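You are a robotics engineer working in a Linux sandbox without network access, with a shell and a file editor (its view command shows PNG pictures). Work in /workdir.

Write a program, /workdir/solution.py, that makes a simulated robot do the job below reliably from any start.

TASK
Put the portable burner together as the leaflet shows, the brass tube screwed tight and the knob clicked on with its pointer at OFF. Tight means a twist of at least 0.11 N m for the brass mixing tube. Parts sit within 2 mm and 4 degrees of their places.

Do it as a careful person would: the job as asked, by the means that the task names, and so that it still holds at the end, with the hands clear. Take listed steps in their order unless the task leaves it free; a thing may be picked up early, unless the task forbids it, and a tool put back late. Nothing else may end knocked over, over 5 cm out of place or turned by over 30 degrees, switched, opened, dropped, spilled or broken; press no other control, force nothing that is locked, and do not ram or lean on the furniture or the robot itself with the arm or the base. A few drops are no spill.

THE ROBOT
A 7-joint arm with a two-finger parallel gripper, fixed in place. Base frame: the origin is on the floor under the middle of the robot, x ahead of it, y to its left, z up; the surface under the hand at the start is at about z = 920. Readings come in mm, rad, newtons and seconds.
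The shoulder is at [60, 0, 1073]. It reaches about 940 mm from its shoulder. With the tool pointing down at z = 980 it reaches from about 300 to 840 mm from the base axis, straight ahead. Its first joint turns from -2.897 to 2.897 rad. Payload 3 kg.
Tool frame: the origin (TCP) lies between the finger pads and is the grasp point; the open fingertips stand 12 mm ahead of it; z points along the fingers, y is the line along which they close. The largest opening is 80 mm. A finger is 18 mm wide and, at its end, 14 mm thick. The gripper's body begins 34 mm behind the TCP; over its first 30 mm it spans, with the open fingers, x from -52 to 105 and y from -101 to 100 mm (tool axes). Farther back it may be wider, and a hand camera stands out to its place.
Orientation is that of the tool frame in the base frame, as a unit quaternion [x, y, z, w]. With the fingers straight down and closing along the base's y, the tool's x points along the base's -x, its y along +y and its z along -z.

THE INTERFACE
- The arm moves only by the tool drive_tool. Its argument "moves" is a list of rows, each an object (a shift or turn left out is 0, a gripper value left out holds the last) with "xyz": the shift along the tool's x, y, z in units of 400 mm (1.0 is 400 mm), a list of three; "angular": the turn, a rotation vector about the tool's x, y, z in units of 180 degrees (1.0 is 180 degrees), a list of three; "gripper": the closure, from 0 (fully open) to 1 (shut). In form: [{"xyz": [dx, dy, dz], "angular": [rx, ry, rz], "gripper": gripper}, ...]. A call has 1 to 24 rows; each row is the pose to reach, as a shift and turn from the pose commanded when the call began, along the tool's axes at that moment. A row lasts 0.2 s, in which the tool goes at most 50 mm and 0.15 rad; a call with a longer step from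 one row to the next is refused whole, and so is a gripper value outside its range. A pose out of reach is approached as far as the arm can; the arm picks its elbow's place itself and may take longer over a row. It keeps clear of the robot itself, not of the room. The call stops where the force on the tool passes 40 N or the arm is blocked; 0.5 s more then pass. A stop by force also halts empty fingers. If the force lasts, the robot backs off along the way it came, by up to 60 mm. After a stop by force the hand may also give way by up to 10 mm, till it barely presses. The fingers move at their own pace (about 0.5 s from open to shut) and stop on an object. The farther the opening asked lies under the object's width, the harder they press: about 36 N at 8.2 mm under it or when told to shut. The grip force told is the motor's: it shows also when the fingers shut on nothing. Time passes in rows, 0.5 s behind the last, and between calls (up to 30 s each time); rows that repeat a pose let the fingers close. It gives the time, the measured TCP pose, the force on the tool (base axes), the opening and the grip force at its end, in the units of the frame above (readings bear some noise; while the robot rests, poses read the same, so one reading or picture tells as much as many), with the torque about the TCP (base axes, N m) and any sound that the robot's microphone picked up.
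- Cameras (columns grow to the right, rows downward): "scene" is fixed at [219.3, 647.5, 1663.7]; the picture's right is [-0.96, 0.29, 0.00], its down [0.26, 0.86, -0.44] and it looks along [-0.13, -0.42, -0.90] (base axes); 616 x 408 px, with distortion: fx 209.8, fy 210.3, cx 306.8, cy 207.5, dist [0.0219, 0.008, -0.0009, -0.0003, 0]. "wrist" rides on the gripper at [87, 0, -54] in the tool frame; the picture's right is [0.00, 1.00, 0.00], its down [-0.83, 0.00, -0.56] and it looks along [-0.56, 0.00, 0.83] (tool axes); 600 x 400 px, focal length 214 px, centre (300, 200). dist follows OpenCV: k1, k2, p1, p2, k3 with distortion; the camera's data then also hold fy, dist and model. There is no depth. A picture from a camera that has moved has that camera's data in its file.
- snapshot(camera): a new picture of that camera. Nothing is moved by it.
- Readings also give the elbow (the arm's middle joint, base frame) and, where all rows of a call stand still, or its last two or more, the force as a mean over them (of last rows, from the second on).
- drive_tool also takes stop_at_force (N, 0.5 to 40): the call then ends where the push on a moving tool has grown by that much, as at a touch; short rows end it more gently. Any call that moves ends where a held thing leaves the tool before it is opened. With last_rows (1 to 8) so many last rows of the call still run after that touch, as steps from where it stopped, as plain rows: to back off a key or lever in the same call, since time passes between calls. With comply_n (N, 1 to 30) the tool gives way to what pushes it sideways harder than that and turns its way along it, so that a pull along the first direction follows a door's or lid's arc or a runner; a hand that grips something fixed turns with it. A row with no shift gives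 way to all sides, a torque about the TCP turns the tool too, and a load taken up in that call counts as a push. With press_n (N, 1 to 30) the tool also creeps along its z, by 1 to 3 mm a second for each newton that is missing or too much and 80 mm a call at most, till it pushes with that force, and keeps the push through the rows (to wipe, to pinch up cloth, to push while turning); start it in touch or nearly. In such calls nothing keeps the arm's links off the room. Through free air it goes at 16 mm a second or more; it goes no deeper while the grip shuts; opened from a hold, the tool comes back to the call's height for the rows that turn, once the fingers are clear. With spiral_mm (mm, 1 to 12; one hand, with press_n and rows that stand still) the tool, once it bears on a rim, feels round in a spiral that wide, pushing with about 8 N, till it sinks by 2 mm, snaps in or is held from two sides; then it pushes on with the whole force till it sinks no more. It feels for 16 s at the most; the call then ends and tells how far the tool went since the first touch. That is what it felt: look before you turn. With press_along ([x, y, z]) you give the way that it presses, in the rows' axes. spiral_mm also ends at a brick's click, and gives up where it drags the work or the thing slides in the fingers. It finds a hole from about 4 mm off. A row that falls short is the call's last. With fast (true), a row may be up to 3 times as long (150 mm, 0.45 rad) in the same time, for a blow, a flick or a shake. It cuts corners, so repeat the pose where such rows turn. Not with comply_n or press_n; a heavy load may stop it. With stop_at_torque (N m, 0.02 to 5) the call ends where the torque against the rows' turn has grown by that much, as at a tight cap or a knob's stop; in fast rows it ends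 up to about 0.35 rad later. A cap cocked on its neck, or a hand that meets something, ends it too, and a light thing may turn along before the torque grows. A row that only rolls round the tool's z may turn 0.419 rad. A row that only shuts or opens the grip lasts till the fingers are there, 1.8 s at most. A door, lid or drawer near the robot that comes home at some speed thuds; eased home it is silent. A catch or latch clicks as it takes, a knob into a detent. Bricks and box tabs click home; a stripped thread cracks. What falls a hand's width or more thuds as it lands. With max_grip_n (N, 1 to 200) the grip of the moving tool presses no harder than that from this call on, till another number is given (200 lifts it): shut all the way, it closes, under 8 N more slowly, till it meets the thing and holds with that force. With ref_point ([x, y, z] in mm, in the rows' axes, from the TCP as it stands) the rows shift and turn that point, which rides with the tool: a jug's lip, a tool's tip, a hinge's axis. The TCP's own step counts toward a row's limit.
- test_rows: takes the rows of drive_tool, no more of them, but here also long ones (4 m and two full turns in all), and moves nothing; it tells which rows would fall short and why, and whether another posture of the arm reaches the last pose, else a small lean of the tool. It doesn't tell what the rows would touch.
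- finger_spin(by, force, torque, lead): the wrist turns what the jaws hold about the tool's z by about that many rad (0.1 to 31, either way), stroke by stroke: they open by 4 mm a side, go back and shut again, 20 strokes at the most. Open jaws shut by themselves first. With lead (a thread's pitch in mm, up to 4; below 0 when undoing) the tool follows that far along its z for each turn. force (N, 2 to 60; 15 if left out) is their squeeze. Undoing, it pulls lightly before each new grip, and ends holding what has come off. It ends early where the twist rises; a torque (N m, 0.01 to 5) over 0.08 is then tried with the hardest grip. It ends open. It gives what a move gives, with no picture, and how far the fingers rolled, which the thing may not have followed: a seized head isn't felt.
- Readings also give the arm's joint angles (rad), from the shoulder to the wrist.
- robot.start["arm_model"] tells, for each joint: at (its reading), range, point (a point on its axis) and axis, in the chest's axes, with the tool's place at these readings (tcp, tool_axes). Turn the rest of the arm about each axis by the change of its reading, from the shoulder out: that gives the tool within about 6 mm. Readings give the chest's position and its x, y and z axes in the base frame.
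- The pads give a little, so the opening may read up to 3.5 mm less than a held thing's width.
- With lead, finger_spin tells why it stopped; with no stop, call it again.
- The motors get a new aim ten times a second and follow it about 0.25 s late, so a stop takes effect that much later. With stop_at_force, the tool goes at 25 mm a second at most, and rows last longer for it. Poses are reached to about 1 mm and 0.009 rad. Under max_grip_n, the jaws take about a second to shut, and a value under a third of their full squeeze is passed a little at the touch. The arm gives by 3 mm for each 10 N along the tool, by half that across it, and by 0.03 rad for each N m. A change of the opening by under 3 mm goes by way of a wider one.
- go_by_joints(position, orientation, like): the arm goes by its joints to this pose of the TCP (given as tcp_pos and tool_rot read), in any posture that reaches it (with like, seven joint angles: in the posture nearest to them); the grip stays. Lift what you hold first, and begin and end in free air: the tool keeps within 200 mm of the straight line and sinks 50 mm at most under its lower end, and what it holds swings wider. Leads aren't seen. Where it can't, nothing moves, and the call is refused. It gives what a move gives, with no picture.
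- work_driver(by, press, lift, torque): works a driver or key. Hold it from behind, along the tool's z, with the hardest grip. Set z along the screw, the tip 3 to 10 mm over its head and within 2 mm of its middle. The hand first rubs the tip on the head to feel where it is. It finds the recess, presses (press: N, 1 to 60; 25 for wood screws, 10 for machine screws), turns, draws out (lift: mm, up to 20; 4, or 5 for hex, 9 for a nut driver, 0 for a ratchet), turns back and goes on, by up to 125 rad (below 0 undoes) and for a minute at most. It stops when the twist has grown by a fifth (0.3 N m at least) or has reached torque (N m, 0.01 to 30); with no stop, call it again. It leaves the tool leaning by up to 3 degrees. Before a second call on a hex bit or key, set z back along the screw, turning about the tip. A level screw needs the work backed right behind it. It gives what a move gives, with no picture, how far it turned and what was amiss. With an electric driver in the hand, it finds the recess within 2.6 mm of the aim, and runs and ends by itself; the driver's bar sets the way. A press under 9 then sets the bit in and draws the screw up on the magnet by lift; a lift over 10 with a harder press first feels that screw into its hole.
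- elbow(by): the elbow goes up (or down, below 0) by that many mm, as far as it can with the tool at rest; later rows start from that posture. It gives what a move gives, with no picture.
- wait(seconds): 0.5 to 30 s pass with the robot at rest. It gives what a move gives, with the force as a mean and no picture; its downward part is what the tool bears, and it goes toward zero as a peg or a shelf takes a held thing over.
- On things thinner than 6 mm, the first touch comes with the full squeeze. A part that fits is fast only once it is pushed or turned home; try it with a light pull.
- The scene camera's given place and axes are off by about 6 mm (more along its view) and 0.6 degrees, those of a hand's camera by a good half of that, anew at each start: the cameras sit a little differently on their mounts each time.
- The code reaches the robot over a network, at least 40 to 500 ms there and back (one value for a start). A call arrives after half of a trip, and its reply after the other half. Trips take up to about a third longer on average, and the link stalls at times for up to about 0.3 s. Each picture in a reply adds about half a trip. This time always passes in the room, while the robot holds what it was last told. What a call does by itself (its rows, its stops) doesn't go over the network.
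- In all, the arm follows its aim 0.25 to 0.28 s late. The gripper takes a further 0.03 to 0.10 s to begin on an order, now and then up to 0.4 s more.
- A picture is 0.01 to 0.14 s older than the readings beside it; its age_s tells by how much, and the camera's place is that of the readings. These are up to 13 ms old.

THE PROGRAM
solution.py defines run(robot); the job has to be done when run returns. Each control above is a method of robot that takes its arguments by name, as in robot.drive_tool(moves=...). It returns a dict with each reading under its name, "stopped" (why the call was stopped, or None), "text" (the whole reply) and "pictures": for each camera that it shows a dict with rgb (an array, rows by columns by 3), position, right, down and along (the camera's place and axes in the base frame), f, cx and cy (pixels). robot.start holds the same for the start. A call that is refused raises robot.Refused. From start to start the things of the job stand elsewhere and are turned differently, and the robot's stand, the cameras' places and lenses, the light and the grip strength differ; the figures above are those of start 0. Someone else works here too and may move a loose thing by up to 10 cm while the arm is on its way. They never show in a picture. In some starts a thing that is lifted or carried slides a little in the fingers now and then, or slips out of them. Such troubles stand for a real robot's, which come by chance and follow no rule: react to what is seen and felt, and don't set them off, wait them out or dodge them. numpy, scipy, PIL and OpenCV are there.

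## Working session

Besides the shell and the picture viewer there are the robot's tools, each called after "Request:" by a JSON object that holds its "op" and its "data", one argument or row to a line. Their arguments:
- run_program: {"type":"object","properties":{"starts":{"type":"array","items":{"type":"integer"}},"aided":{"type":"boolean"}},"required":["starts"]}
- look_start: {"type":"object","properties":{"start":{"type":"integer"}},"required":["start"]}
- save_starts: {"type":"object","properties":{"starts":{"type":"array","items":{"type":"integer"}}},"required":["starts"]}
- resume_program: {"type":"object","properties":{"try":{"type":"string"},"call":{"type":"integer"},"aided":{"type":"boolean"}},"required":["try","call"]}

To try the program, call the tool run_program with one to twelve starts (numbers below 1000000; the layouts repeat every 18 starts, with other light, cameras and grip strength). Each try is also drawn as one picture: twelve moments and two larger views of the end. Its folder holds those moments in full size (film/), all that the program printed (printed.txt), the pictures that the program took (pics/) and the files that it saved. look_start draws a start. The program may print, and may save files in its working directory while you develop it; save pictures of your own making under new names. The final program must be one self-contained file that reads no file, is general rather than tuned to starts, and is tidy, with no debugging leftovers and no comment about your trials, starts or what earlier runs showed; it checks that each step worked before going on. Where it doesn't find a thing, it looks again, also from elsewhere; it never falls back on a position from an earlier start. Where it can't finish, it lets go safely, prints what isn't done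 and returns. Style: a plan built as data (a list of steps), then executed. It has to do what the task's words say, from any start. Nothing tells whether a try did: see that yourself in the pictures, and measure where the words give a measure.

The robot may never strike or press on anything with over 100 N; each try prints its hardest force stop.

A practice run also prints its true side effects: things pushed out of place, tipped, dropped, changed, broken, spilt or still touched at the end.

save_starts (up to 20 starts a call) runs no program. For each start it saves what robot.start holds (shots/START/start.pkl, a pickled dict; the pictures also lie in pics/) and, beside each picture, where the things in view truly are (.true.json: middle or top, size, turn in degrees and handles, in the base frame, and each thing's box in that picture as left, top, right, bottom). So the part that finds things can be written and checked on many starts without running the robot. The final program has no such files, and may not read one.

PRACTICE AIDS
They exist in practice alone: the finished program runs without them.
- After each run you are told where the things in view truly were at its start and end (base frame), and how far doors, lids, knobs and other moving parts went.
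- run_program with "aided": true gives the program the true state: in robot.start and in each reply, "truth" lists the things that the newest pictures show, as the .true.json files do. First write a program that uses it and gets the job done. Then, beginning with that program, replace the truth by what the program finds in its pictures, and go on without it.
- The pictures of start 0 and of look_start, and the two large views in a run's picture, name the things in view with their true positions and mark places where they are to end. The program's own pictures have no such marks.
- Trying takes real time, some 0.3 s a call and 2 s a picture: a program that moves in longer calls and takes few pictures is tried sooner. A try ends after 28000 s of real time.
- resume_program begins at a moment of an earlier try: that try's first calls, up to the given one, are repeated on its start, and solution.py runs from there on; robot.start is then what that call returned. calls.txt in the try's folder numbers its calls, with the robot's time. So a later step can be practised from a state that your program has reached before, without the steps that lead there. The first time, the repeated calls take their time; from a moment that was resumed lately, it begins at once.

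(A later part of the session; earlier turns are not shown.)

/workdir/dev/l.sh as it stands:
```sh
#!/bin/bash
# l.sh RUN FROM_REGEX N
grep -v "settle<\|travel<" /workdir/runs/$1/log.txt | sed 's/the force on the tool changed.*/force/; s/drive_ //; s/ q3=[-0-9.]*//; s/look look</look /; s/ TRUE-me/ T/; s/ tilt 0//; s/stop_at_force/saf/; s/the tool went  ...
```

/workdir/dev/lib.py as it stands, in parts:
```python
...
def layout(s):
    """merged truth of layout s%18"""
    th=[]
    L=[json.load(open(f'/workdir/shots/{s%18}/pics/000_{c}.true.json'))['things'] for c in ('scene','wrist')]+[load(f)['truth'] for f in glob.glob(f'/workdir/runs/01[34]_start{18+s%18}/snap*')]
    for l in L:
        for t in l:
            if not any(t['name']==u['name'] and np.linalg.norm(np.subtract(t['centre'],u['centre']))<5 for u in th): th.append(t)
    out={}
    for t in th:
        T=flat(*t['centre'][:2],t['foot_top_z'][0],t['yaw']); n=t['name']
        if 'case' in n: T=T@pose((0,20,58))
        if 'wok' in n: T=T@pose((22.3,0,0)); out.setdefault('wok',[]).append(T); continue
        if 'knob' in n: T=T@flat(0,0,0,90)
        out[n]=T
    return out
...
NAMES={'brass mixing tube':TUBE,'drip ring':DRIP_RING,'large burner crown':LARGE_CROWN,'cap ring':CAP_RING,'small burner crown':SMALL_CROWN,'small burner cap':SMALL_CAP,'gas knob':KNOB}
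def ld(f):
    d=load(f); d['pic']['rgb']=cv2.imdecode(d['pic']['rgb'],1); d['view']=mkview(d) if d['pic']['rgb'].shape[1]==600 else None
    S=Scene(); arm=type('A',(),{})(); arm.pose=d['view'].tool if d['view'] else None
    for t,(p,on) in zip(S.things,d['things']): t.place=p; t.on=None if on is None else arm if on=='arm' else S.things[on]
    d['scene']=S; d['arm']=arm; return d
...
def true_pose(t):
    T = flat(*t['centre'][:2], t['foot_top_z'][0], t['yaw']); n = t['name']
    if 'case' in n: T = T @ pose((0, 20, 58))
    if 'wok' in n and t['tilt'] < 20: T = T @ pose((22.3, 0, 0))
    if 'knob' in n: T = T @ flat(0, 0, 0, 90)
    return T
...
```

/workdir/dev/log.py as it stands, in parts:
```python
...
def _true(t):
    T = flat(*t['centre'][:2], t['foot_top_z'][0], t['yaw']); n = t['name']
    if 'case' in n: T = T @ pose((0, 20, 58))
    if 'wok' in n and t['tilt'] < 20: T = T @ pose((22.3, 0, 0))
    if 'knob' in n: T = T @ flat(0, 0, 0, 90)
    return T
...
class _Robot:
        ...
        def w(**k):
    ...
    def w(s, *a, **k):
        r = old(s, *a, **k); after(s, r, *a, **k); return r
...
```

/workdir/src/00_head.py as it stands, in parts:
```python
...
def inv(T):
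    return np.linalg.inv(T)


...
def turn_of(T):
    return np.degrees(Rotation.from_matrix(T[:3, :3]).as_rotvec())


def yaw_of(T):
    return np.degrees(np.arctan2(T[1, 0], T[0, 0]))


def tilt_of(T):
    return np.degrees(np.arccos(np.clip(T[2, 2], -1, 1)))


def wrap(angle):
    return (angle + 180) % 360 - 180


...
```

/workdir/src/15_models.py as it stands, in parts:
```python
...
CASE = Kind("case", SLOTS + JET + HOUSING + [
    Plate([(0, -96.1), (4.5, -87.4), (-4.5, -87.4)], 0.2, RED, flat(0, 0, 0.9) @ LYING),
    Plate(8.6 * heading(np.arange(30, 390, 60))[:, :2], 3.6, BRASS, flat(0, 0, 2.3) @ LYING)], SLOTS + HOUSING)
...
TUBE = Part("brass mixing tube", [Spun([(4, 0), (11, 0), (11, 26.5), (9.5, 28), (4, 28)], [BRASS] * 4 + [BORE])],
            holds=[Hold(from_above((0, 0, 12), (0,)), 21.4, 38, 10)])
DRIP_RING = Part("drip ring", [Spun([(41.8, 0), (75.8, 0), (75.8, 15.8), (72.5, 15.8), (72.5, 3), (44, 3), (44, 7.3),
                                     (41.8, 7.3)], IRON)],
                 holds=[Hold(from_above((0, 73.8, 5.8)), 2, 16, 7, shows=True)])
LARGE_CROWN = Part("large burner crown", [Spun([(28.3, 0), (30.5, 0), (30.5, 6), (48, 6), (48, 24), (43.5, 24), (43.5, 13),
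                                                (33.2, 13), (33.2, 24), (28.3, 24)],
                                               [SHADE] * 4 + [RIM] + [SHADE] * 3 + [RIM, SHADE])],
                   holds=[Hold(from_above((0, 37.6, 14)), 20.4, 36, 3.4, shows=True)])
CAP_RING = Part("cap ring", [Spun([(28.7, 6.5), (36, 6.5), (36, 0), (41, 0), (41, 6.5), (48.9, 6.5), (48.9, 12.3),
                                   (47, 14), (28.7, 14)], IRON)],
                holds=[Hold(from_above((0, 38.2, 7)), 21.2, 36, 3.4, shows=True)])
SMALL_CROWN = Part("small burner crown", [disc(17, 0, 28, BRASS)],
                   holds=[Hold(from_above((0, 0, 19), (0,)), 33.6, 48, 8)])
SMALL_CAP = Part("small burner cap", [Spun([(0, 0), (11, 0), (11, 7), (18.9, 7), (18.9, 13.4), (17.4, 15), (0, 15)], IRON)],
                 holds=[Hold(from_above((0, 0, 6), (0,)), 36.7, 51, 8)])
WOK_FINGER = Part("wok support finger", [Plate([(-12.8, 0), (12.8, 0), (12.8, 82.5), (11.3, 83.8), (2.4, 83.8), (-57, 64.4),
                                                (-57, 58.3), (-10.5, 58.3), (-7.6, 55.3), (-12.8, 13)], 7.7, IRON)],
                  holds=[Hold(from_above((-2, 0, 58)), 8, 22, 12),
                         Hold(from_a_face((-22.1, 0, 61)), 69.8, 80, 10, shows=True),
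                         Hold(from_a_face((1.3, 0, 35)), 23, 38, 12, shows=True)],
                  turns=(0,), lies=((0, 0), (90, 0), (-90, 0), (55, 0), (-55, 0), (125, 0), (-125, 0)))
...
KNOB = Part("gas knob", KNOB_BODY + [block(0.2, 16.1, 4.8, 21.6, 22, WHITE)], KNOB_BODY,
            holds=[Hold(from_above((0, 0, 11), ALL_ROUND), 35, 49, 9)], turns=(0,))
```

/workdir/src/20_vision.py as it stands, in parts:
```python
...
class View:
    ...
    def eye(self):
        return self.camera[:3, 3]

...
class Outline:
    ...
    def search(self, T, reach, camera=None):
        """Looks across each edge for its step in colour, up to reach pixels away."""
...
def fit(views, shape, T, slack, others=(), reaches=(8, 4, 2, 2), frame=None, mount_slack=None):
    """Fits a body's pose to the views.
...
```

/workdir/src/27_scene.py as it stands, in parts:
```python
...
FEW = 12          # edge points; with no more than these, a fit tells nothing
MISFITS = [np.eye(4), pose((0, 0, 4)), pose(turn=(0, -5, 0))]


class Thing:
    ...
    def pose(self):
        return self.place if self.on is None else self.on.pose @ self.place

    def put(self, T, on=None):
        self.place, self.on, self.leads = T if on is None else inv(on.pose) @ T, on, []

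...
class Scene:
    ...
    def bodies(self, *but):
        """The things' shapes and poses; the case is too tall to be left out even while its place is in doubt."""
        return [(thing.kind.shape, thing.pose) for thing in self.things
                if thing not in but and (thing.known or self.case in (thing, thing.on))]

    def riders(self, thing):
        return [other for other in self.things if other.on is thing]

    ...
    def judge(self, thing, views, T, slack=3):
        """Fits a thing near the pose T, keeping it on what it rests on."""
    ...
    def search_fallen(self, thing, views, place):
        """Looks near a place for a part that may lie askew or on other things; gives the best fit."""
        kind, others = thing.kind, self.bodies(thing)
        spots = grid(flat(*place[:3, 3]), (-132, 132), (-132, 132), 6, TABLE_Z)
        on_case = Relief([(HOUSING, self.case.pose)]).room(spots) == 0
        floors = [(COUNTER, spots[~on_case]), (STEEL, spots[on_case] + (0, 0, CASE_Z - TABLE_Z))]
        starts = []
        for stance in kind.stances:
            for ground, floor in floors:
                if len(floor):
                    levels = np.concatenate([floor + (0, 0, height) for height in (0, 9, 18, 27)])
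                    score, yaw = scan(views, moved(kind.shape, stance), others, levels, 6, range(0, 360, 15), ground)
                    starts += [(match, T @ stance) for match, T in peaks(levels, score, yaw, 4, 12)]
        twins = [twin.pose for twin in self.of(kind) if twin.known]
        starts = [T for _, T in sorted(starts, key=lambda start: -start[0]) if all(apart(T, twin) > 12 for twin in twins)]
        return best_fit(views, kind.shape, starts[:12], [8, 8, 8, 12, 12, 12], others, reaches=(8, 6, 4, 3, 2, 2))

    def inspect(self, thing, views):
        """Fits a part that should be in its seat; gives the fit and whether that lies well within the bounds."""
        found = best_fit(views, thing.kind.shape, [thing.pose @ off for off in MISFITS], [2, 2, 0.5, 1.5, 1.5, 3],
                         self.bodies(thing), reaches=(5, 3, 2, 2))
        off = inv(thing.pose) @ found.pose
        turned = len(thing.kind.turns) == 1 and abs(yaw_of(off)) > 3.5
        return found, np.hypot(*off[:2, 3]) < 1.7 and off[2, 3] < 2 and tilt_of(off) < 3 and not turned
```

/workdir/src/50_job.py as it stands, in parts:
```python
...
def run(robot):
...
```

```bash
cd /workdir && for s in 39 51 57 63; do echo "--- $s"; grep "SEATED wok" runs/019_start$s/log.txt | sed 's/ cpu.*//; s/SEATED wok support finger//; s/TRUE-me/T/' | tr -s ' ' | cut -c1-130; done; grep -h "FALLEN" runs/019_start*/log.txt | cut -c1-200; grep -h "rolled" runs/019_start*/log.txt | sed 's/.*fingers rolled/rolled/' | cut -c1-200 | head -30
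```

```text
--- 39
 [-0.6 0.4 0. ] r[-0.1 0.1 0.4] share 0.82/55 right True views 1 T [-0.3 0.7 0. ] yaw 0 tilt 0
 [-0.1 0.1 0. ] r[-0.1 0.2 -0.3] share 1.00/59 right True views 1 T [-0.5 -0.4 0. ] yaw 0 tilt 0
 [2.6 1.2 0.2] r[ 0.5 -2. -0.5] share 1.00/74 right False views 1 T [-0.7 0.9 0. ] yaw 0 tilt 0
 [1.1 0.8 0.5] r[ 0.4 -1. -0.3] share 0.99/150 right True views 2 T [-0.7 0.8 0. ] yaw 0 tilt 0
 [-1.1 0.5 3.9] r[-0.4 -1.2 -0.6] share 1.00/51 right False views 1 T [ 0.1 -0.4 0. ] yaw 0 tilt 0
 [ 0.4 -0.1 -0.1] r[ 0.3 -0.3 -0.1] share 1.00/55 right True views 2 T [ 0. -0.4 0. ] yaw 0 tilt 0
 [-0.6 0.3 0. ] r[-0.1 0.1 0.3] share 0.88/56 right True views 1 T [-0.5 0.7 0. ] yaw 0 tilt 0
 [-0.1 0.2 0. ] r[-0.1 0.2 -0.2] share 1.00/59 right True views 1 T [-0.7 -0.5 0. ] yaw 0 tilt 0
 [-0.1 0.3 0. ] r[ 0. -0.1 -0. ] share 1.00/61 right True views 1 T [-0.7 1. 0. ] yaw 0 tilt 0
 [0. 0. 0.] r[ 0.2 -0.1 -0.1] share 1.00/56 right True views 1 T [ 0. -0.2 0. ] yaw 0 tilt 0
--- 51
 [ 0. -1. 3.9] r[ 1.2 -0.2 0.5] share 0.85/52 right False views 1 T [-0.1 0.2 0. ] yaw -0 tilt 0
 [ 0.3 -0.2 0.2] r[ 0.1 -0. 0.2] share 0.84/77 right True views 2 T [-0. 0.2 0. ] yaw -0 tilt 0
 [ 0.5 -0.2 -0.1] r[-0.3 0. -0.3] share 1.00/59 right True views 1 T [0.1 0.7 0. ] yaw 0 tilt 0
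 [-0.1 0.2 -0. ] r[ 0.2 -0.3 0.2] share 1.00/85 right True views 1 T [-0.4 0.2 0. ] yaw 0 tilt 0
 [-0. 0.1 -0. ] r[ 0.1 -0.2 0.1] share 1.00/32 right True views 1 T [ 0.6 -0.2 0. ] yaw 0 tilt 0
 [ 0.6 0. -0.1] r[ 0.3 -0.5 0.1] share 1.00/49 right True views 2 T [ 0.7 -0.2 0. ] yaw 0 tilt 0
 [ 0.5 -0.2 0. ] r[-0.1 0. 0.3] share 0.82/49 right True views 1 T [0.3 0.4 0. ] yaw 0 tilt 0
 [ 0.4 -0.3 -0. ] r[-0.4 0.1 -0.4] share 1.00/60 right True views 1 T [0.1 0.9 0. ] yaw 0 tilt 0
 [-0.1 -0. -0. ] r[-0.2 -0.4 0.2] share 1.00/49 right True views 1 T [-0.2 0.6 0. ] yaw 0 tilt 0
 [-0.1 0.1 -0. ] r[-0.3 -0.2 0.4] share 1.00/48 right True views 1 T [0.6 0.1 0. ] yaw 0 tilt 0
--- 57
 [3. 0.4 0. ] r[-0.1 -3.2 -1.5] share 0.79/56 right False views 1 T [0.4 0.2 0. ] yaw 0 tilt 0
 [-0.4 0.4 0.2] r[-0. 0.1 -0.1] share 0.75/80 right True views 2 T [0.4 0.3 0. ] yaw 0 tilt 0
 [-0.2 0.1 -0.1] r[-0.3 -0.1 -0.3] share 0.98/57 right True views 1 T [ 0.2 -0.7 0. ] yaw 0 tilt 0
 [-0.3 0.7 -0.1] r[ 0.1 -0.1 0. ] share 1.00/76 right True views 1 T [-0.8 0.5 0. ] yaw 0 tilt 0
 [ 0.1 -0.3 -0. ] r[ 0.2 -0.1 -0.3] share 1.00/43 right True views 1 T [-0.1 -0.5 0. ] yaw 0 tilt 0
 [2.9 0.4 0. ] r[-0.1 -3. -1.5] share 0.79/56 right False views 1 T [0.6 0.4 0. ] yaw 0 tilt 0
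 [-0.2 0.1 -0.1] r[-0.3 -0.1 -0.3] share 1.00/59 right True views 1 T [ 0.2 -0.9 0. ] yaw 0 tilt 0
 [-0.1 0.7 -0. ] r[-0.4 -0.2 0.2] share 1.00/52 right True views 1 T [-0.7 0.8 0. ] yaw 0 tilt 0
 [ 0.1 -0.4 -0. ] r[-0.2 0.1 -0.1] share 1.00/52 right True views 1 T [-0.1 -0.6 0. ] yaw 0 tilt 0
 [-0.4 0.4 0.1] r[-0.1 0.2 -0.1] share 0.76/79 right True views 2 T [0.6 0.5 0. ] yaw 0 tilt 0
--- 63
 [ 0.8 -0.4 -0. ] r[-0.1 -0.9 -0.5] share 0.98/52 right True views 1 T [0.5 0.5 0. ] yaw 0 tilt 0
 [0.4 1.1 3.9] r[-1.3 -0.4 -0.2] share 1.00/57 right False views 1 T [-0.6 0.1 0. ] yaw 0 tilt 0
 [ 0.4 -0. -0. ] r[-0.2 0.3 -0.6] share 1.00/139 right True views 2 T [-0.6 0.1 0. ] yaw 0 tilt 0
 [2.7 0.6 0.2] r[ 0.7 -2.2 -0.7] share 1.00/82 right False views 1 T [-0.1 -0.2 0. ] yaw 0 tilt 0
 [1.3 0.4 0.4] r[ 0.6 -1.1 -0.4] share 1.00/157 right True views 2 T [-0.2 -0.2 0. ] yaw 0 tilt 0
 [-0.7 1. 3.9] r[-0.4 -1.1 -0.8] share 1.00/48 right False views 1 T [-0.2 0.1 0. ] yaw 0 tilt 0
 [ 0.8 0.5 -0.1] r[ 0.2 -0.2 -0.1] share 1.00/62 right True views 2 T [-0.2 0.2 0. ] yaw 0 tilt 0
 [ 0.8 -0.5 -0. ] r[-0.2 -0.9 -0.4] share 0.96/52 right True views 1 T [0.5 0.5 0. ] yaw 0 tilt 0
 [ 0.3 -0.1 0. ] r[-0.2 0.3 -0.4] share 1.00/59 right True views 1 T [-0.6 0. 0. ] yaw 0 tilt 0
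 [ 0.2 -0.4 -0. ] r[ 0. -0.2 -0.2] share 1.00/53 right True views 1 T [-0. -0.3 0. ] yaw 0 tilt 0
 [ 0.3 0.4 -0. ] r[ 0. 0. -0.2] share 1.00/50 right True views 1 T [-0.2 1.1 0. ] yaw 0 tilt 0
    FALLEN small burner cap [ 442.  -173.1  921.4] r[  5.8   1.2 -15.1] share 0.68/190 ev 70 TRUE-me [ 0.   0.1 -1.4] yaw 125 tilt 0 cpu 360
    FALLEN cap ring [ 482.4  388.6 1000.4] r[18.9 22.8 74.4] share 0.52/136 ev 6 TRUE-me [-28.4   1.4  -0.4] yaw -136 tilt 0 cpu 261
    FALLEN cap ring [478.5 405.2 985.4] r[  -7.6  -16.3 -179.1] share 0.52/86 ev 4 TRUE-me [-24.5 -15.2  14.6] yaw 121 tilt 0 cpu 509
    FALLEN cap ring [668.5 116.9 931. ] r[39.2 13.8 56.3] share 0.19/227 ev -141 TRUE-me [-214.5  273.1   69. ] yaw -115 tilt 0 cpu 593
    FALLEN cap ring [798.1  -9.2 920. ] r[ -0.9   1.1 -30. ] share 1.00/14 ev 14 TRUE-me [-344.1  399.2   80. ] yaw -29 tilt 0 cpu 669
    FALLEN cap ring [902.3 342.  928.5] r[-3.9 -1.5 30. ] share 0.67/55 ev 19 TRUE-me [-448.3   48.    71.5] yaw -89 tilt 0 cpu 744
    FALLEN cap ring [344.4 635.8 917.1] r[  1.4   3.4 -89.4] share 0.66/101 ev 33 TRUE-me [ 109.6 -245.8   82.9] yaw 31 tilt 0 cpu 818
    FALLEN cap ring [173.3 806.4 916.4] r[ 4.  -0.  75.1] share 0.46/94 ev -8 TRUE-me [ 280.7 -416.4   83.6] yaw -134 tilt 0 cpu 881
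    FALLEN cap ring [ 53.9 925.3 917.8] r[   0.4    9.3 -104.6] share 0.60/78 ev 16 TRUE-me [ 400.1 -535.3   82.2] yaw 46 tilt 0 cpu 952
rolled: 18.151 | strokes: 7
rolled: 0.733 | strokes: 2 | stopped: the twist at the wrist rose to the torque asked for
rolled: 18.326 | strokes: 7
rolled: 0.471 | strokes: 2 | stopped: the twist at the wrist rose to the torque asked for
rolled: 18.186 | strokes: 8 | stopped: the twist at the wrist rose to the torque asked for
rolled: 18.658 | strokes: 9 | stopped: the twist at the wrist rose to the torque asked for
rolled: 18.151 | strokes: 7
rolled: 0.733 | strokes: 2 | stopped: the twist at the wrist rose to the torque asked for
rolled: 17.994 | strokes: 8 | stopped: the twist at the wrist rose to the torque asked for
rolled: 18.64 | strokes: 9 | stopped: the twist at the wrist rose to the torque asked for
rolled: 18.151 | strokes: 7
rolled: 0.646 | strokes: 2 | stopped: the twist at the wrist rose to the torque asked for
rolled: 18.151 | strokes: 7
rolled: 0.733 | strokes: 2 | stopped: the twist at the wrist rose to the torque asked for
rolled: 18.623 | strokes: 9 | stopped: the twist at the wrist rose to the torque asked for
rolled: 18.64 | strokes: 9 | stopped: the twist at the wrist rose to the torque asked for
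rolled: 18.151 | strokes: 7
rolled: 0.541 | strokes: 2 | stopped: the twist at the wrist rose to the torque asked for
```

```bash
cd /workdir && cat > dev/e20.py <<'E'
exec(open('/workdir/dev/lib.py').read())
def job(run):
    fs=[f for f in sorted(glob.glob(run+'/snap*')) if 'calibrate' in f][:4]; D=[ld(f) for f in fs]; V=[d['view'] for d in D]; S=D[0]['scene']
    f=fit(V,CASE.shape,S.case.pose,[6,6,0,0,0,3],(),(10,8,6,4,3,2,2,2),mount_slack=[3,3,5,.5,.5,.5])
    tr=[u for u in D[0]['truth'] if 'case' in u['name']][0]
    return run[-8:],round(f.share,2),f.count,(true_pose(tr)-f.pose)[:2,3],(true_pose(tr)-S.case.pose)[:2,3],round(wrap(yaw_of(true_pose(tr))-yaw_of(S.case.pose)),1),f.mount[:3,3],turn_of(f.mount)
from multiprocessing import Pool
with Pool(2) as p:
    for r in p.map(job,sorted(glob.glob('/workdir/runs/019*')),1): print(*r)
E
python3 dev/e20.py
```

```text
_start39 0.95 1089 [0.64 0.79] [-0.41  3.41] 0.6 [ 3.37  0.63 14.2 ] [ 0.18 -0.31 -0.42]
_start41 0.98 1112 [1.23 0.43] [ 0.82 -0.71] -0.0 [-2.3  -0.55  0.11] [-0.07  0.06 -0.07]
_start50 0.97 1077 [0.59 0.44] [-2.33  0.27] -0.4 [-0.17 -2.8   0.01] [-0.19 -0.21  0.1 ]
_start51 0.97 1104 [0.66 1.06] [2.75 1.95] 0.6 [ 0.69  1.48 -1.25] [-0.27 -0.08 -0.65]
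_start57 0.95 1088 [0.48 1.35] [ 2.09 -1.39] 0.3 [ 0.67 -0.21  4.94] [-0.22 -0.54 -0.  ]
_start58 0.29 1126 [ 1.83 13.22] [ 1.99 13.32] -0.4 [1.62 2.91 3.74] [ 1.77 -0.62 -0.26]
_start59 0.98 1126 [1.19 0.45] [-2.96  3.58] -0.1 [ 1.31 -1.58  1.9 ] [0.23 0.38 0.02]
_start61 0.98 1094 [ 0.08 -0.06] [-1.87  0.53] 0.0 [ 1.89 -0.29 -4.45] [-0.06 -0.01  0.22]
_start63 0.98 1120 [1.42 0.18] [-2.04  7.28] 0.3 [ 0.64 -1.55  1.8 ] [ 0.14  0.39 -0.15]
_start66 0.97 1096 [0.57 0.64] [ 3.39 -1.06] -0.2 [0.75 1.85 0.82] [ 0.   -0.15  0.1 ]
_start71 0.99 1088 [0.82 0.21] [ 3.23 -4.48] 0.4 [-3.53  2.57  0.51] [ 0.01 -0.16 -0.09]
9_start8 0.96 1096 [ 0.62 -0.37] [1.65 0.57] -0.2 [  1.06   3.83 -11.76] [ 0.16 -0.22 -0.1 ]
```

```bash
cd /workdir && python3 - <<'E'
def sub(f,a,b):
    s=open(f).read(); assert s.count(a)==1,(f,a,s.count(a)); open(f,'w').write(s.replace(a,b))
s=open('src/27_scene.py').read()
s=s[:s.index('    def inspect(')]+'''    def inspect(self, thing, views):
        """Fits a part that should be in its seat; only a tall one shows how it leans."""
        slack = [2, 2, 0.5, 2, 2, 2] if thing.kind is WOK_FINGER else [2, 2, 0, 0, 0, 4 * (thing.kind is KNOB)]
        return fit(views, thing.kind.shape, thing.pose, slack, self.bodies(thing), (6, 4, 3, 2, 2, 2))


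'''
s=s.replace("MISFITS = [np.eye(4), pose((0, 0, 4)), pose(turn=(0, -5, 0))]\n","")
s=s.replace("starts[:12], [8, 8, 8","starts[:12] + [thing.pose], [8, 8, 8")
open('src/27_scene.py','w').write(s)
E
sed -i 's/pose((0, 20, 58))/pose((0, 19, 58))/; s/pose((0,20,58))/pose((0,19,58))/' dev/lib.py dev/log.py
cat > dev/t_seat2.py <<'E'
exec(open('/workdir/dev/lib.py').read())
def job(run):
    out=[]; fs=sorted(glob.glob(run+'/snap*')); groups=[]; cur=[]
    for f in fs:
        if 'look_at-check_seats' in f: cur.append(f)
        else:
            if cur: groups.append(cur)
            cur=[f] if 'fit_part-advance' in f else []
    if cur: groups.append(cur)
    seen=set()
    for g in groups:
        D=[ld(f) for f in g]; S=D[0]['scene']; V=[d['view'] for d in D]; R=S.riders(S.case)
        order=[TUBE,DRIP_RING,LARGE_CROWN,CAP_RING,SMALL_CROWN,SMALL_CAP,WOK_FINGER,KNOB]; last=max(order.index(t.kind) for t in R)
        ts=[t for t in R if order.index(t.kind)==last or order.index(t.kind)>=5]
        if (len(R),len(V)) in seen: continue
        seen.add((len(R),len(V)))
        for n in range(1,len(V)+1):
            S.case.put(S.judge(S.case,V[:n],S.case.pose).pose)
            for t in ts:
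                r=S.inspect(t,V[:n]); o=inv(t.pose)@r.pose; row=[t.kind.name,n,'look_at' in g[0],r.share,r.count,np.hypot(*o[:2,3]),tilt_of(o),abs(yaw_of(o))]
                P=t.place
                for wrong in (pose(turn=(0,5,0)) if t.kind is WOK_FINGER else pose((3,0,0)),pose((0,0,-6))):
                    t.place=P@wrong; w=S.inspect(t,V[:n]); o=inv(t.pose)@w.pose; row+=[w.share,np.hypot(*o[:2,3]),tilt_of(o)]
                t.place=P; out.append(row)
    return out
from multiprocessing import Pool
with Pool(2) as p: R=sum(p.map(job,sorted(glob.glob('/workdir/runs/019*')),1),[])
for n in list(NAMES)+['wok support finger']:
  for k in (1,2,3,4):
   for far in (False,True):
    r=[x for x in R if x[0]==n and x[1]==k and x[2]==far]
    if not r: continue
    A=lambda k: np.array([x[k] for x in r])
    caught=lambda k: np.mean((A(k)<0.4)|(A(k+1)>2)|(A(k+2)>3))
    print(f"{n[-14:]:14s} v{k} far{far:d} n={len(r):2d} share {np.sort(A(3))[:2]} count>={A(4).min()} off {np.sort(A(5))[-2:]} tilt {A(6).max():.1f} yaw {A(7).max():.1f} | caught shift {caught(8):.2f} raise {caught(11):.2f}")
E
export OMP_NUM_THREADS=1 OPENBLAS_NUM_THREADS=1; time python3 dev/t_seat2.py
```

```text
ss mixing tube v1 far0 n=12 share [0.75 0.77] count>=78 off [1.05 1.16] tilt 0.0 yaw 0.0 | caught shift 1.00 raise 0.00
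ss mixing tube v2 far0 n= 5 share [0.77 0.78] count>=157 off [0.62 0.63] tilt 0.0 yaw 0.0 | caught shift 1.00 raise 0.00
drip ring      v1 far0 n=12 share [0.51 0.53] count>=127 off [1.31 1.5 ] tilt 0.0 yaw 0.0 | caught shift 0.33 raise 0.58
e burner crown v1 far0 n=12 share [0.64 0.64] count>=337 off [1.21 1.44] tilt 0.0 yaw 0.0 | caught shift 1.00 raise 1.00
cap ring       v1 far0 n=12 share [0.64 0.67] count>=93 off [1.31 1.99] tilt 0.0 yaw 0.0 | caught shift 1.00 raise 1.00
cap ring       v2 far0 n= 7 share [0.63 0.68] count>=205 off [1.41 1.79] tilt 0.0 yaw 0.0 | caught shift 1.00 raise 1.00
cap ring       v3 far0 n= 7 share [0.66 0.75] count>=317 off [1.41 1.56] tilt 0.0 yaw 0.0 | caught shift 1.00 raise 1.00
cap ring       v4 far0 n= 7 share [0.65 0.7 ] count>=429 off [1.59 1.6 ] tilt 0.0 yaw 0.0 | caught shift 1.00 raise 1.00
l burner crown v1 far0 n=14 share [0.41 0.45] count>=70 off [1.44 1.7 ] tilt 0.0 yaw 0.0 | caught shift 0.71 raise 0.79
l burner crown v2 far0 n=10 share [0.46 0.47] count>=118 off [1.46 1.64] tilt 0.0 yaw 0.0 | caught shift 0.80 raise 0.50
l burner crown v3 far0 n=10 share [0.45 0.48] count>=165 off [1.54 1.59] tilt 0.0 yaw 0.0 | caught shift 0.80 raise 0.40
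l burner crown v4 far0 n= 9 share [0.47 0.5 ] count>=209 off [1.41 1.52] tilt 0.0 yaw 0.0 | caught shift 0.78 raise 0.11
all burner cap v1 far0 n= 8 share [0.   0.51] count>=0 off [1.09 2.36] tilt 0.0 yaw 0.0 | caught shift 1.00 raise 1.00
all burner cap v1 far1 n=16 share [0.48 0.48] count>=51 off [1.04 1.07] tilt 0.0 yaw 0.0 | caught shift 0.81 raise 1.00
all burner cap v2 far0 n= 8 share [0.46 0.57] count>=57 off [1.01 1.02] tilt 0.0 yaw 0.0 | caught shift 1.00 raise 1.00
all burner cap v2 far1 n= 8 share [0.5  0.58] count>=96 off [0.9  0.96] tilt 0.0 yaw 0.0 | caught shift 1.00 raise 1.00
all burner cap v3 far0 n= 8 share [0.49 0.58] count>=101 off [1.02 1.03] tilt 0.0 yaw 0.0 | caught shift 1.00 raise 1.00
all burner cap v4 far0 n= 7 share [0.47 0.62] count>=147 off [1.04 1.06] tilt 0.0 yaw 0.0 | caught shift 1.00 raise 1.00
gas knob       v1 far0 n= 4 share [0.75 0.79] count>=106 off [0.31 0.91] tilt 0.0 yaw 0.6 | caught shift 1.00 raise 0.00
gas knob       v2 far0 n= 4 share [0.78 0.81] count>=190 off [0.31 0.47] tilt 0.0 yaw 0.7 | caught shift 1.00 raise 0.00
gas knob       v3 far0 n= 4 share [0.81 0.83] count>=281 off [0.37 0.44] tilt 0.0 yaw 0.6 | caught shift 1.00 raise 0.00
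gas knob       v4 far0 n= 4 share [0.83 0.88] count>=367 off [0.39 0.49] tilt 0.0 yaw 0.9 | caught shift 1.00 raise 0.00
support finger v1 far0 n=16 share [0.64 0.87] count>=3 off [0.78 0.78] tilt 0.7 yaw 0.8 | caught shift 0.44 raise 0.06
support finger v1 far1 n=40 share [0.77 0.77] count>=36 off [1.03 1.05] tilt 0.9 yaw 0.8 | caught shift 0.50 raise 0.00
support finger v2 far0 n=16 share [0.83 0.84] count>=57 off [0.77 0.91] tilt 0.9 yaw 0.7 | caught shift 0.56 raise 0.06
support finger v2 far1 n=22 share [0.81 0.84] count>=61 off [1.09 1.41] tilt 0.7 yaw 1.0 | caught shift 0.95 raise 0.14
support finger v3 far0 n=16 share [0.81 0.86] count>=79 off [1.14 1.39] tilt 0.8 yaw 0.7 | caught shift 0.88 raise 0.25
support finger v4 far0 n=16 share [0.81 0.85] count>=137 off [1.09 1.11] tilt 0.8 yaw 0.7 | caught shift 0.88 raise 0.44
real	2m59.945s
user	5m50.099s
sys	0m0.863s
```

```bash
cd /workdir && dev/l.sh 019_start59 "===== cap" 45 | tail -30; grep -A14 "===== drip" runs/019_start63/log.txt | head -0; dev/l.sh 019_start63 "===== drip" 60 | sed -n 10,42p
```

```text
102 342.6 set_down<fit_part n14 {'saf': 4} p=[ 591.1 26.6 1019.2] F=[-0.2 -0.4 -2.3] gap=21.2 stopped in row 12: force
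103 look check_hold<set_down
 hold [ -0.5 -38.2 19.3] lean [-0.1 0. ] fit 0.89/46/1 T [-0.2 -0.8 0.1] yaw 48
 miss [-1.3 -0. -0.1] turn [ 0. -0.3 -0. ]
 miss [-1.3 -0. -0.1] turn [ 0. -0.3 -0. ]
104 344.7 centre<fit_part n5 {'saf': 5} p=[ 592.9 25.6 1022. ] F=[ 1. -0.2 -3.1] gap=21.2 
105 346.4 centre<fit_part n7 {'saf': 3} p=[ 593. 25.5 1019.2] F=[-0.1 -0.3 -3.7] gap=21.2 stopped in row 5: force
106 look centre<fit_part
 miss [ 0.4 -1.1 0.2] turn [ 0.1 -0.3 -0.1]
107 348.3 centre<fit_part n5 {'saf': 5} p=[ 592.9 25.6 1021.5] F=[-0.4 -0.3 -2.6] gap=21.2 
108 350.0 centre<fit_part n7 {'saf': 3} p=[ 592.8 27.6 1019.3] F=[ 0.5 0.6 -2.5] gap=21.2 stopped in row 5: force
109 look centre<fit_part
 miss [0.3 1. 0.1] turn [ 0.1 -0.3 -0.1]
110 351.7 centre<fit_part n4 {'saf': 5} p=[ 592.6 26. 1022.5] F=[ 0.1 -0.2 -2.8] gap=21.2 
111 353.8 centre<fit_part n7 {'saf': 3} p=[ 591.9 25.7 1019.3] F=[-0.8 0. -2.7] gap=21.2 stopped in row 7: force
112 look centre<fit_part
113 355.4 open_to<let_go n1 p=[ 592. 25.7 1019.2] F=[ 0.3 0. -0.3] gap=24.3 
114 357.4 withdraw<fit_part n7 p=[ 592.4 25.1 1054. ] F=[ 0.2 -0.6 -0.8] gap=24.3 
115 look fit_part<advance
 judge case [619.6 -0.2] moved 0.1 share 0.90/166 T [1.4 0.2 0. ] yaw -0
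 SEATED cap ring [-1.2 -0.5 -0. ] r[-0.3 -0.1 -0. ] share 0.55/40 right True views 1 T [-0.6 -1.8 0. ] yaw 48 cpu 135
===== small burner crown
117 look approach<pick_up
 judge finger rest [ 752.5 -268.5] moved 0.5 share 0.83/349 T [-0.5 -0.5 0. ] yaw -0
 judge small burner crown [ 609.3 -344.2] moved 0.8 share 0.93/58 T [0.7 0.2 0. ] yaw 14
 judge gas knob [ 662.1 -280.5] moved 0.4 share 0.99/83 T [-0.1 -0.5 0. ] yaw 0
 judge small burner cap [ 594.1 -208. ] moved 0.4 share 0.87/70 T [ 0.9 -0. 0. ] yaw -15
 grasp cost 8.0 lean 0 wrist 42 width 33.6
118 369.3 pick_up<fit_part n6 p=[ 610.4 -344. 992.1] F=[ 1.1 -0.5 0.2] gap=48.3 
119 look pick_up<fit_part
 42 233.1 pick_up<fit_part n7 {'saf': 6} p=[464.5 279.2 937.6] F=[0.6 0.3 0. ] gap=16.2 
 43 234.2 open_to<pick_up n1 p=[464.5 279.2 937.6] F=[-0.8 0.1 0.7] gap=1.6 
 44 236.1 draw_up<pick_up n6 {'saf': 12} p=[464.5 279.4 957.8] F=[ 0. -0.9 -0.7] gap=1.6 
 48 look bring_over<set_down
 hold [ 5.7 -73.2 17.6] lean [ 0.2 -0.4] fit 0.80/138/18 T [ 0.6 0.3 -1.7] yaw -168 tilt 1
 judge case [602.9 -0.5] moved 0.2 share 1.00/122 T [1.1 0.4 0. ] yaw 0
 49 248.6 set_down<fit_part n7 {'saf': 4} p=[ 543.9 44.7 1011.4] F=[ 1.2 -0.8 -0.7] gap=1.6 
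 52 253.1 set_down<fit_part n14 {'saf': 4} p=[ 544.1 45. 1003.3] F=[0.5 0.2 1.3] gap=1.6 stopped in row 8: force
 53 look check_hold<set_down
 hold [ 5.7 -73.2 17.6] lean [ 0.2 -0.4] fit 0.74/100/1 T [ 0.7 -0.1 -1.3] yaw -168
 miss [-0.6 0.6 8.3] turn [ 0.2 -0. -0.1]
 54 255.9 press<set_down n8 {'press_n': 7} p=[ 544.1 45. 1003.2] F=[-2.3 -0.4 6. ] gap=1.6 
 55 look check_hold<set_down
 hold [ 5.7 -73.2 17.6] lean [ 0.2 -0.4] fit 0.74/100/1 T [ 0.6 -0.2 -2.3] yaw -168
 miss [-0.5 0.6 8.3] turn [ 0.3 -0.1 -0.1]
 56 262.5 press<set_down n3 {'press_n': 7, 'spiral_mm': 3} p=[542.8 43.3 995.6] F=[ 0.6 -0.3 0.1] gap=1.6 went: [-1.3, -1.6, -7.7] | stopped in row 3: it sank and bears a
 57 look check_hold<set_down
 hold [ 5.7 -73.2 17.6] lean [ 0.2 -0.4] fit 0.69/98/1 T [-0.2 0. -4. ] yaw -168 tilt 2
 miss [-0.7 -0.6 3. ] turn [-1.2 -1.4 0.8]
 58 264.9 draw_up<set_down n6 {'saf': 12} p=[ 543.3 43.6 1015.2] F=[ 0. -0.6 -1. ] gap=1.6 
 62 look bring_over<set_down
 hold [ 5.7 -73.2 17.6] lean [ 0.2 -0.4] fit 0.80/127/1 T [-0. 0.3 -0.9] yaw -168
 judge case [603.2 -0.5] moved 0.3 share 0.99/122 T [0.8 0.5 0. ] yaw 0
 63 271.9 set_down<fit_part n6 {'saf': 4} p=[ 545.1 44.2 1011.7] F=[-1.1 0.5 -0.9] gap=1.6 
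 64 274.1 set_down<fit_part n14 {'saf': 4} p=[ 545. 44.3 1003.6] F=[-0.2 -0.2 -0.1] gap=1.6 stopped in row 7: force
 65 look check_hold<set_down
 hold [ 5.7 -73.2 17.6] lean [ 0.2 -0.4] fit 0.77/102/1 T [ 1.1 -0. -0.9] yaw -168
 miss [-0.2 -0.4 8.9] turn [-0.2 -0.2 -0.3]
 66 276.9 press<set_down n8 {'press_n': 7} p=[ 545.1 44.2 1003.5] F=[-1.4 0.3 7.6] gap=1.6 
 67 look check_hold<set_down
 hold [ 5.7 -73.2 17.6] lean [ 0.2 -0.4] fit 0.77/100/1 T [ 0.7 -0.2 -1.5] yaw -168
 miss [ 0.2 -0.3 8.5] turn [ 0.1 -0.1 -0.2]
 68 282.7 press<set_down n3 {'press_n': 7, 'spiral_mm': 3} p=[543.6 44. 995.5] F=[ 0.8 -0.6 -1. ] gap=1.6 went: [-1.5, -0.2, -7.8] | stopped in row 3: it sank and bears a
```

```bash
cd /workdir && python3 - <<'E'
import glob,re,numpy as np
np.set_printoptions(precision=1,suppress=True,linewidth=200)
for f in sorted(glob.glob('runs/01[89]*/log.txt')):
    L=open(f).read().split('===== ')
    out=[]
    for sec in L:
        if not sec.startswith(('drip','cap ring')): continue
        ls=sec.split('\n'); seq=[]
        for i,l in enumerate(ls):
            if l.strip().startswith('miss') and ('centre' in ls[i+1] or 'let_go' in ls[i+1] or 'centre' in ls[i-1]):
                v=[float(x) for x in re.search(r'\[(.*?)\]',l).group(1).split()]; seq.append(round(float(np.hypot(*v[:2])),1))
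        if seq: out.append(sec[:4]+str(seq))
    print(f[5:-8],*out)
E
```

```text
018_start36 drip[0.1] cap [1.3, 0.3]
018_start39 drip[1.0, 0.5] cap [0.6]
018_start40 drip[0.1] cap [0.8, 0.5]
018_start41 drip[0.2]
018_start43 drip[1.1, 0.9, 0.7] cap [1.6, 1.6, 0.7]
018_start44 drip[0.5] cap [1.4, 1.0, 0.3]
018_start45 drip[0.5] cap [0.8, 0.5]
018_start48 drip[0.2] cap [0.9, 0.2]
018_start49 drip[0.7, 0.7] cap [0.6]
018_start50 drip[0.9, 0.5]
018_start51 drip[1.2, 0.9, 1.5] cap [0.8, 1.5, 0.9]
018_start53 drip[0.6] cap [1.4, 0.8, 0.5]
019_start39 drip[1.1, 0.9, 0.4] cap [1.2, 0.3]
019_start41 drip[0.4] cap [1.0, 1.0, 0.6]
019_start50 drip[0.9, 0.2] cap [0.1]
019_start51 drip[1.3, 0.6] cap [0.2]
019_start57 drip[0.8, 0.3] cap [1.1, 0.7]
019_start58 drip[0.4] cap [0.6]
019_start59 drip[1.6, 1.6, 0.3] cap [1.3, 1.2, 1.0]
019_start61 drip[0.7, 0.9, 1.1] cap [0.9, 0.6]
019_start63 drip[1.1, 0.3] cap [0.4]
019_start66 drip[0.3] cap [0.3]
019_start71 drip[0.6] cap [0.7, 0.5]
019_start8 drip[1.2, 0.2] cap [1.7, 1.1, 0.9]
```

```bash
cd /workdir && for s in 8 51 63; do echo "--- $s"; grep -n -B4 -A12 "SETBACK.*left the tool" runs/019_start$s/log.txt | sed 's/drive_ //; s/ q3=[-0-9.]*//; s/TRUE-me/T/' | tr -s ' ' | cut -c1-170; done; grep -c . /dev/null; grep -h "hold \[" runs/019_start*/log.txt | grep -v "/1 T" | grep fit | cut -c1-150
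```

```text
--- 8
206-131 451.2 open_to<pick_up n1 p=[ 695.4 -122.8 953.1] F=[1. 0.1 0.3] gap=33.1 
207-132 453.6 draw_up<pick_up n6 {'stop_at_force': 12} p=[ 695.2 -123.2 973. ] F=[ 1. 1.1 -1.7] gap=33.4 
208-133 456.8 travel<bring_over n6 p=[ 694.7 -121.7 1090. ] F=[-0.2 -0.2 0.2] gap=0.1 heard: thud
209-134 457.9 travel<bring_over n12 p=[ 694.8 -121.8 1089.7] F=[ 0.9 -1. 0.3] gap=0.1 stopped in row 1: the held thing left the tool; the commanded pose is now the measur
210:SETBACK ('stopped in row 1: the held thing left the tool',)
211-===== small burner crown
212-135 461.4 travel<look_at n7 p=[ 662.9 -94.8 1149.7] F=[ 0.8 -1.4 0.1] gap=0.1 
213-136 look look_at<find
214- MOVED small burner crown [692.0, -121.0, 934.0] -> [714.0, -254.0, 934.0] yaw 99.0 -146.0 tilt 0
215- search small burner crown True [ 715. -254.8] T [-1. 0.8 0. ] yaw -122 tilt 0
216-137 472.4 travel<approach n8 p=[ 715.9 -257.9 1110.2] F=[ 0.1 0.3 -0.3] gap=48.0 
217-138 look approach<pick_up
218- judge finger rest [ 603.9 -223.7] moved 0.4 share 0.77/297 T [ 0.1 -0.3 0. ] yaw -0 tilt 0
219- judge small burner crown [ 714.3 -254.1] moved 0.9 share 1.00/57 T [-0.3 0.1 0. ] yaw -122 tilt 0
220- grasp cost 12.7 lean 15 wrist -17 width 33.6
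221-139 475.7 pick_up<fit_part n6 p=[ 717.5 -256.9 991.6] F=[0.2 0.4 0.3] gap=48.0 
222-140 look pick_up<fit_part
--- 51
413-263 665.8 open_to<pick_up n1 p=[614. 199.2 944.3] F=[-0.6 -0.3 1.3] gap=34.8 
414-264 667.6 draw_up<pick_up n6 {'stop_at_force': 12} p=[612.9 198.3 964.2] F=[-0.1 0.3 -0.2] gap=34.8 
415-265 670.8 travel<bring_over n7 p=[ 609.4 196.3 1115.3] F=[-0.4 0.6 -1.1] gap=34.8 
416-266 673.2 travel<bring_over n14 p=[ 442.6 283.8 1116.9] F=[-0.3 -0.1 0.9] gap=0.1 heard: thud | stopped in row 9: the held thing left the tool; the commanded pose is 
417:SETBACK ('stopped in row 9: the held thing left the tool',)
418-===== gas knob
419-267 677.4 travel<look_at n9 p=[ 450.9 281.6 1148.9] F=[ 0.5 -0.4 -0.3] gap=0.1 
420-268 look look_at<find
421- MOVED gas knob [613.0, 200.0, 931.0] -> [546.0, 234.0, 931.0] yaw 42.0 -8.0 tilt 0
422- search gas knob True [546.3 233.5] T [-0.3 0.5 0. ] yaw 0 tilt 0
423-269 688.7 travel<approach n10 p=[ 546.9 231.3 1108.6] F=[ 0.3 -0.2 0.9] gap=49.2 
424-270 look approach<pick_up
425- judge finger rest [678.3 277.6] moved 1.1 share 0.67/132 T [-0.3 -0.6 0. ] yaw -0 tilt 0
426- judge gas knob [545.5 233.5] moved 0.8 share 0.91/89 T [0.5 0.5 0. ] yaw -1 tilt 0
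427- grasp cost 10.1 lean 5 wrist 56 width 35
428-271 690.9 pick_up<fit_part n6 p=[546.4 231.4 984.5] F=[ 0.4 -0.9 -0.3] gap=49.2 
429-272 look pick_up<fit_part
--- 63
467-280 758.6 open_to<pick_up n1 p=[ 768.4 -288.4 937.7] F=[ 0.2 -0.4 0.7] gap=36.6 
468-281 760.6 draw_up<pick_up n6 {'stop_at_force': 12} p=[ 768.4 -288.4 958. ] F=[-0.7 0.6 -1.2] gap=36.6 
469-282 763.5 travel<bring_over n6 p=[ 768.2 -288.8 1063.8] F=[0. 1.3 0.5] gap=0.0 heard: thud
470-283 764.4 travel<bring_over n11 p=[ 768.2 -288.9 1064.1] F=[ 0.1 -0.1 0.7] gap=0.0 stopped in row 1: the held thing left the tool; the commanded pose is now the measu
471:SETBACK ('stopped in row 1: the held thing left the tool',)
472-===== small burner cap
473-284 767.7 travel<look_at n7 p=[ 686.3 -203.1 1150.4] F=[-0.3 -0.8 0.4] gap=0.0 
474-285 look look_at<find
475- search small burner cap True [ 764.8 -288.3] T [0.2 0.3 0. ] yaw 13 tilt 0
476-286 775.8 travel<approach n6 p=[ 763.9 -287.9 1108.7] F=[ 0.3 -0.2 -0.1] gap=50.8 
477-287 look approach<pick_up
478- judge finger rest [ 679.7 -255.1] moved 0.2 share 0.74/282 T [0.3 0.1 0. ] yaw 0 tilt 0
479- judge gas knob [ 596.6 -242.8] moved 0.0 share 0.00/0 T [ 0.4 -0.2 0. ] yaw 126 tilt 0
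480- judge small burner cap [ 764.7 -288. ] moved 0.3 share 1.00/63 T [0.3 0. 0. ] yaw 13 tilt 0
481- grasp cost 32.0 lean 0 wrist 4 width 36.7
482-288 778.6 pick_up<fit_part n7 p=[ 763.8 -287.6 979.1] F=[-0.2 0.2 0.2] gap=50.8 
483-289 look pick_up<fit_part
0
    hold [ -3.6 -73.7  17.5] lean [ 0.  -0.7] fit 0.86/127/18 TRUE-me [-0.8  0.3 -2.2] yaw -61 tilt 1
    hold [ -3.4 -73.9  18.4] lean [ 0.4 -0.6] fit 0.89/136/18 TRUE-me [-0.9  0.2 -2.2] yaw -62 tilt 1
    hold [ -6.2 -73.5  17.3] lean [-0.  -0.6] fit 0.79/130/18 TRUE-me [-0.3 -0.6 -2.1] yaw -147 tilt 0
    hold [  0.1 -73.8  18. ] lean [0.1 0. ] fit 0.48/141/18 TRUE-me [ -1.2  -0.8 -13.1] yaw -169 tilt 3
    hold [  0.1 -73.8  18. ] lean [0.1 0. ] fit 0.51/136/18 TRUE-me [-0.9 -0.8 -6.3] yaw -169 tilt 1
    hold [  1.  -73.5  21.7] lean [-0.  -0.1] fit 0.69/100/18 TRUE-me [-0.1  0.6 -1.2] yaw -169 tilt 0
    hold [  5.7 -73.2  17.6] lean [ 0.2 -0.4] fit 0.80/138/18 TRUE-me [ 0.6  0.3 -1.7] yaw -168 tilt 1
```

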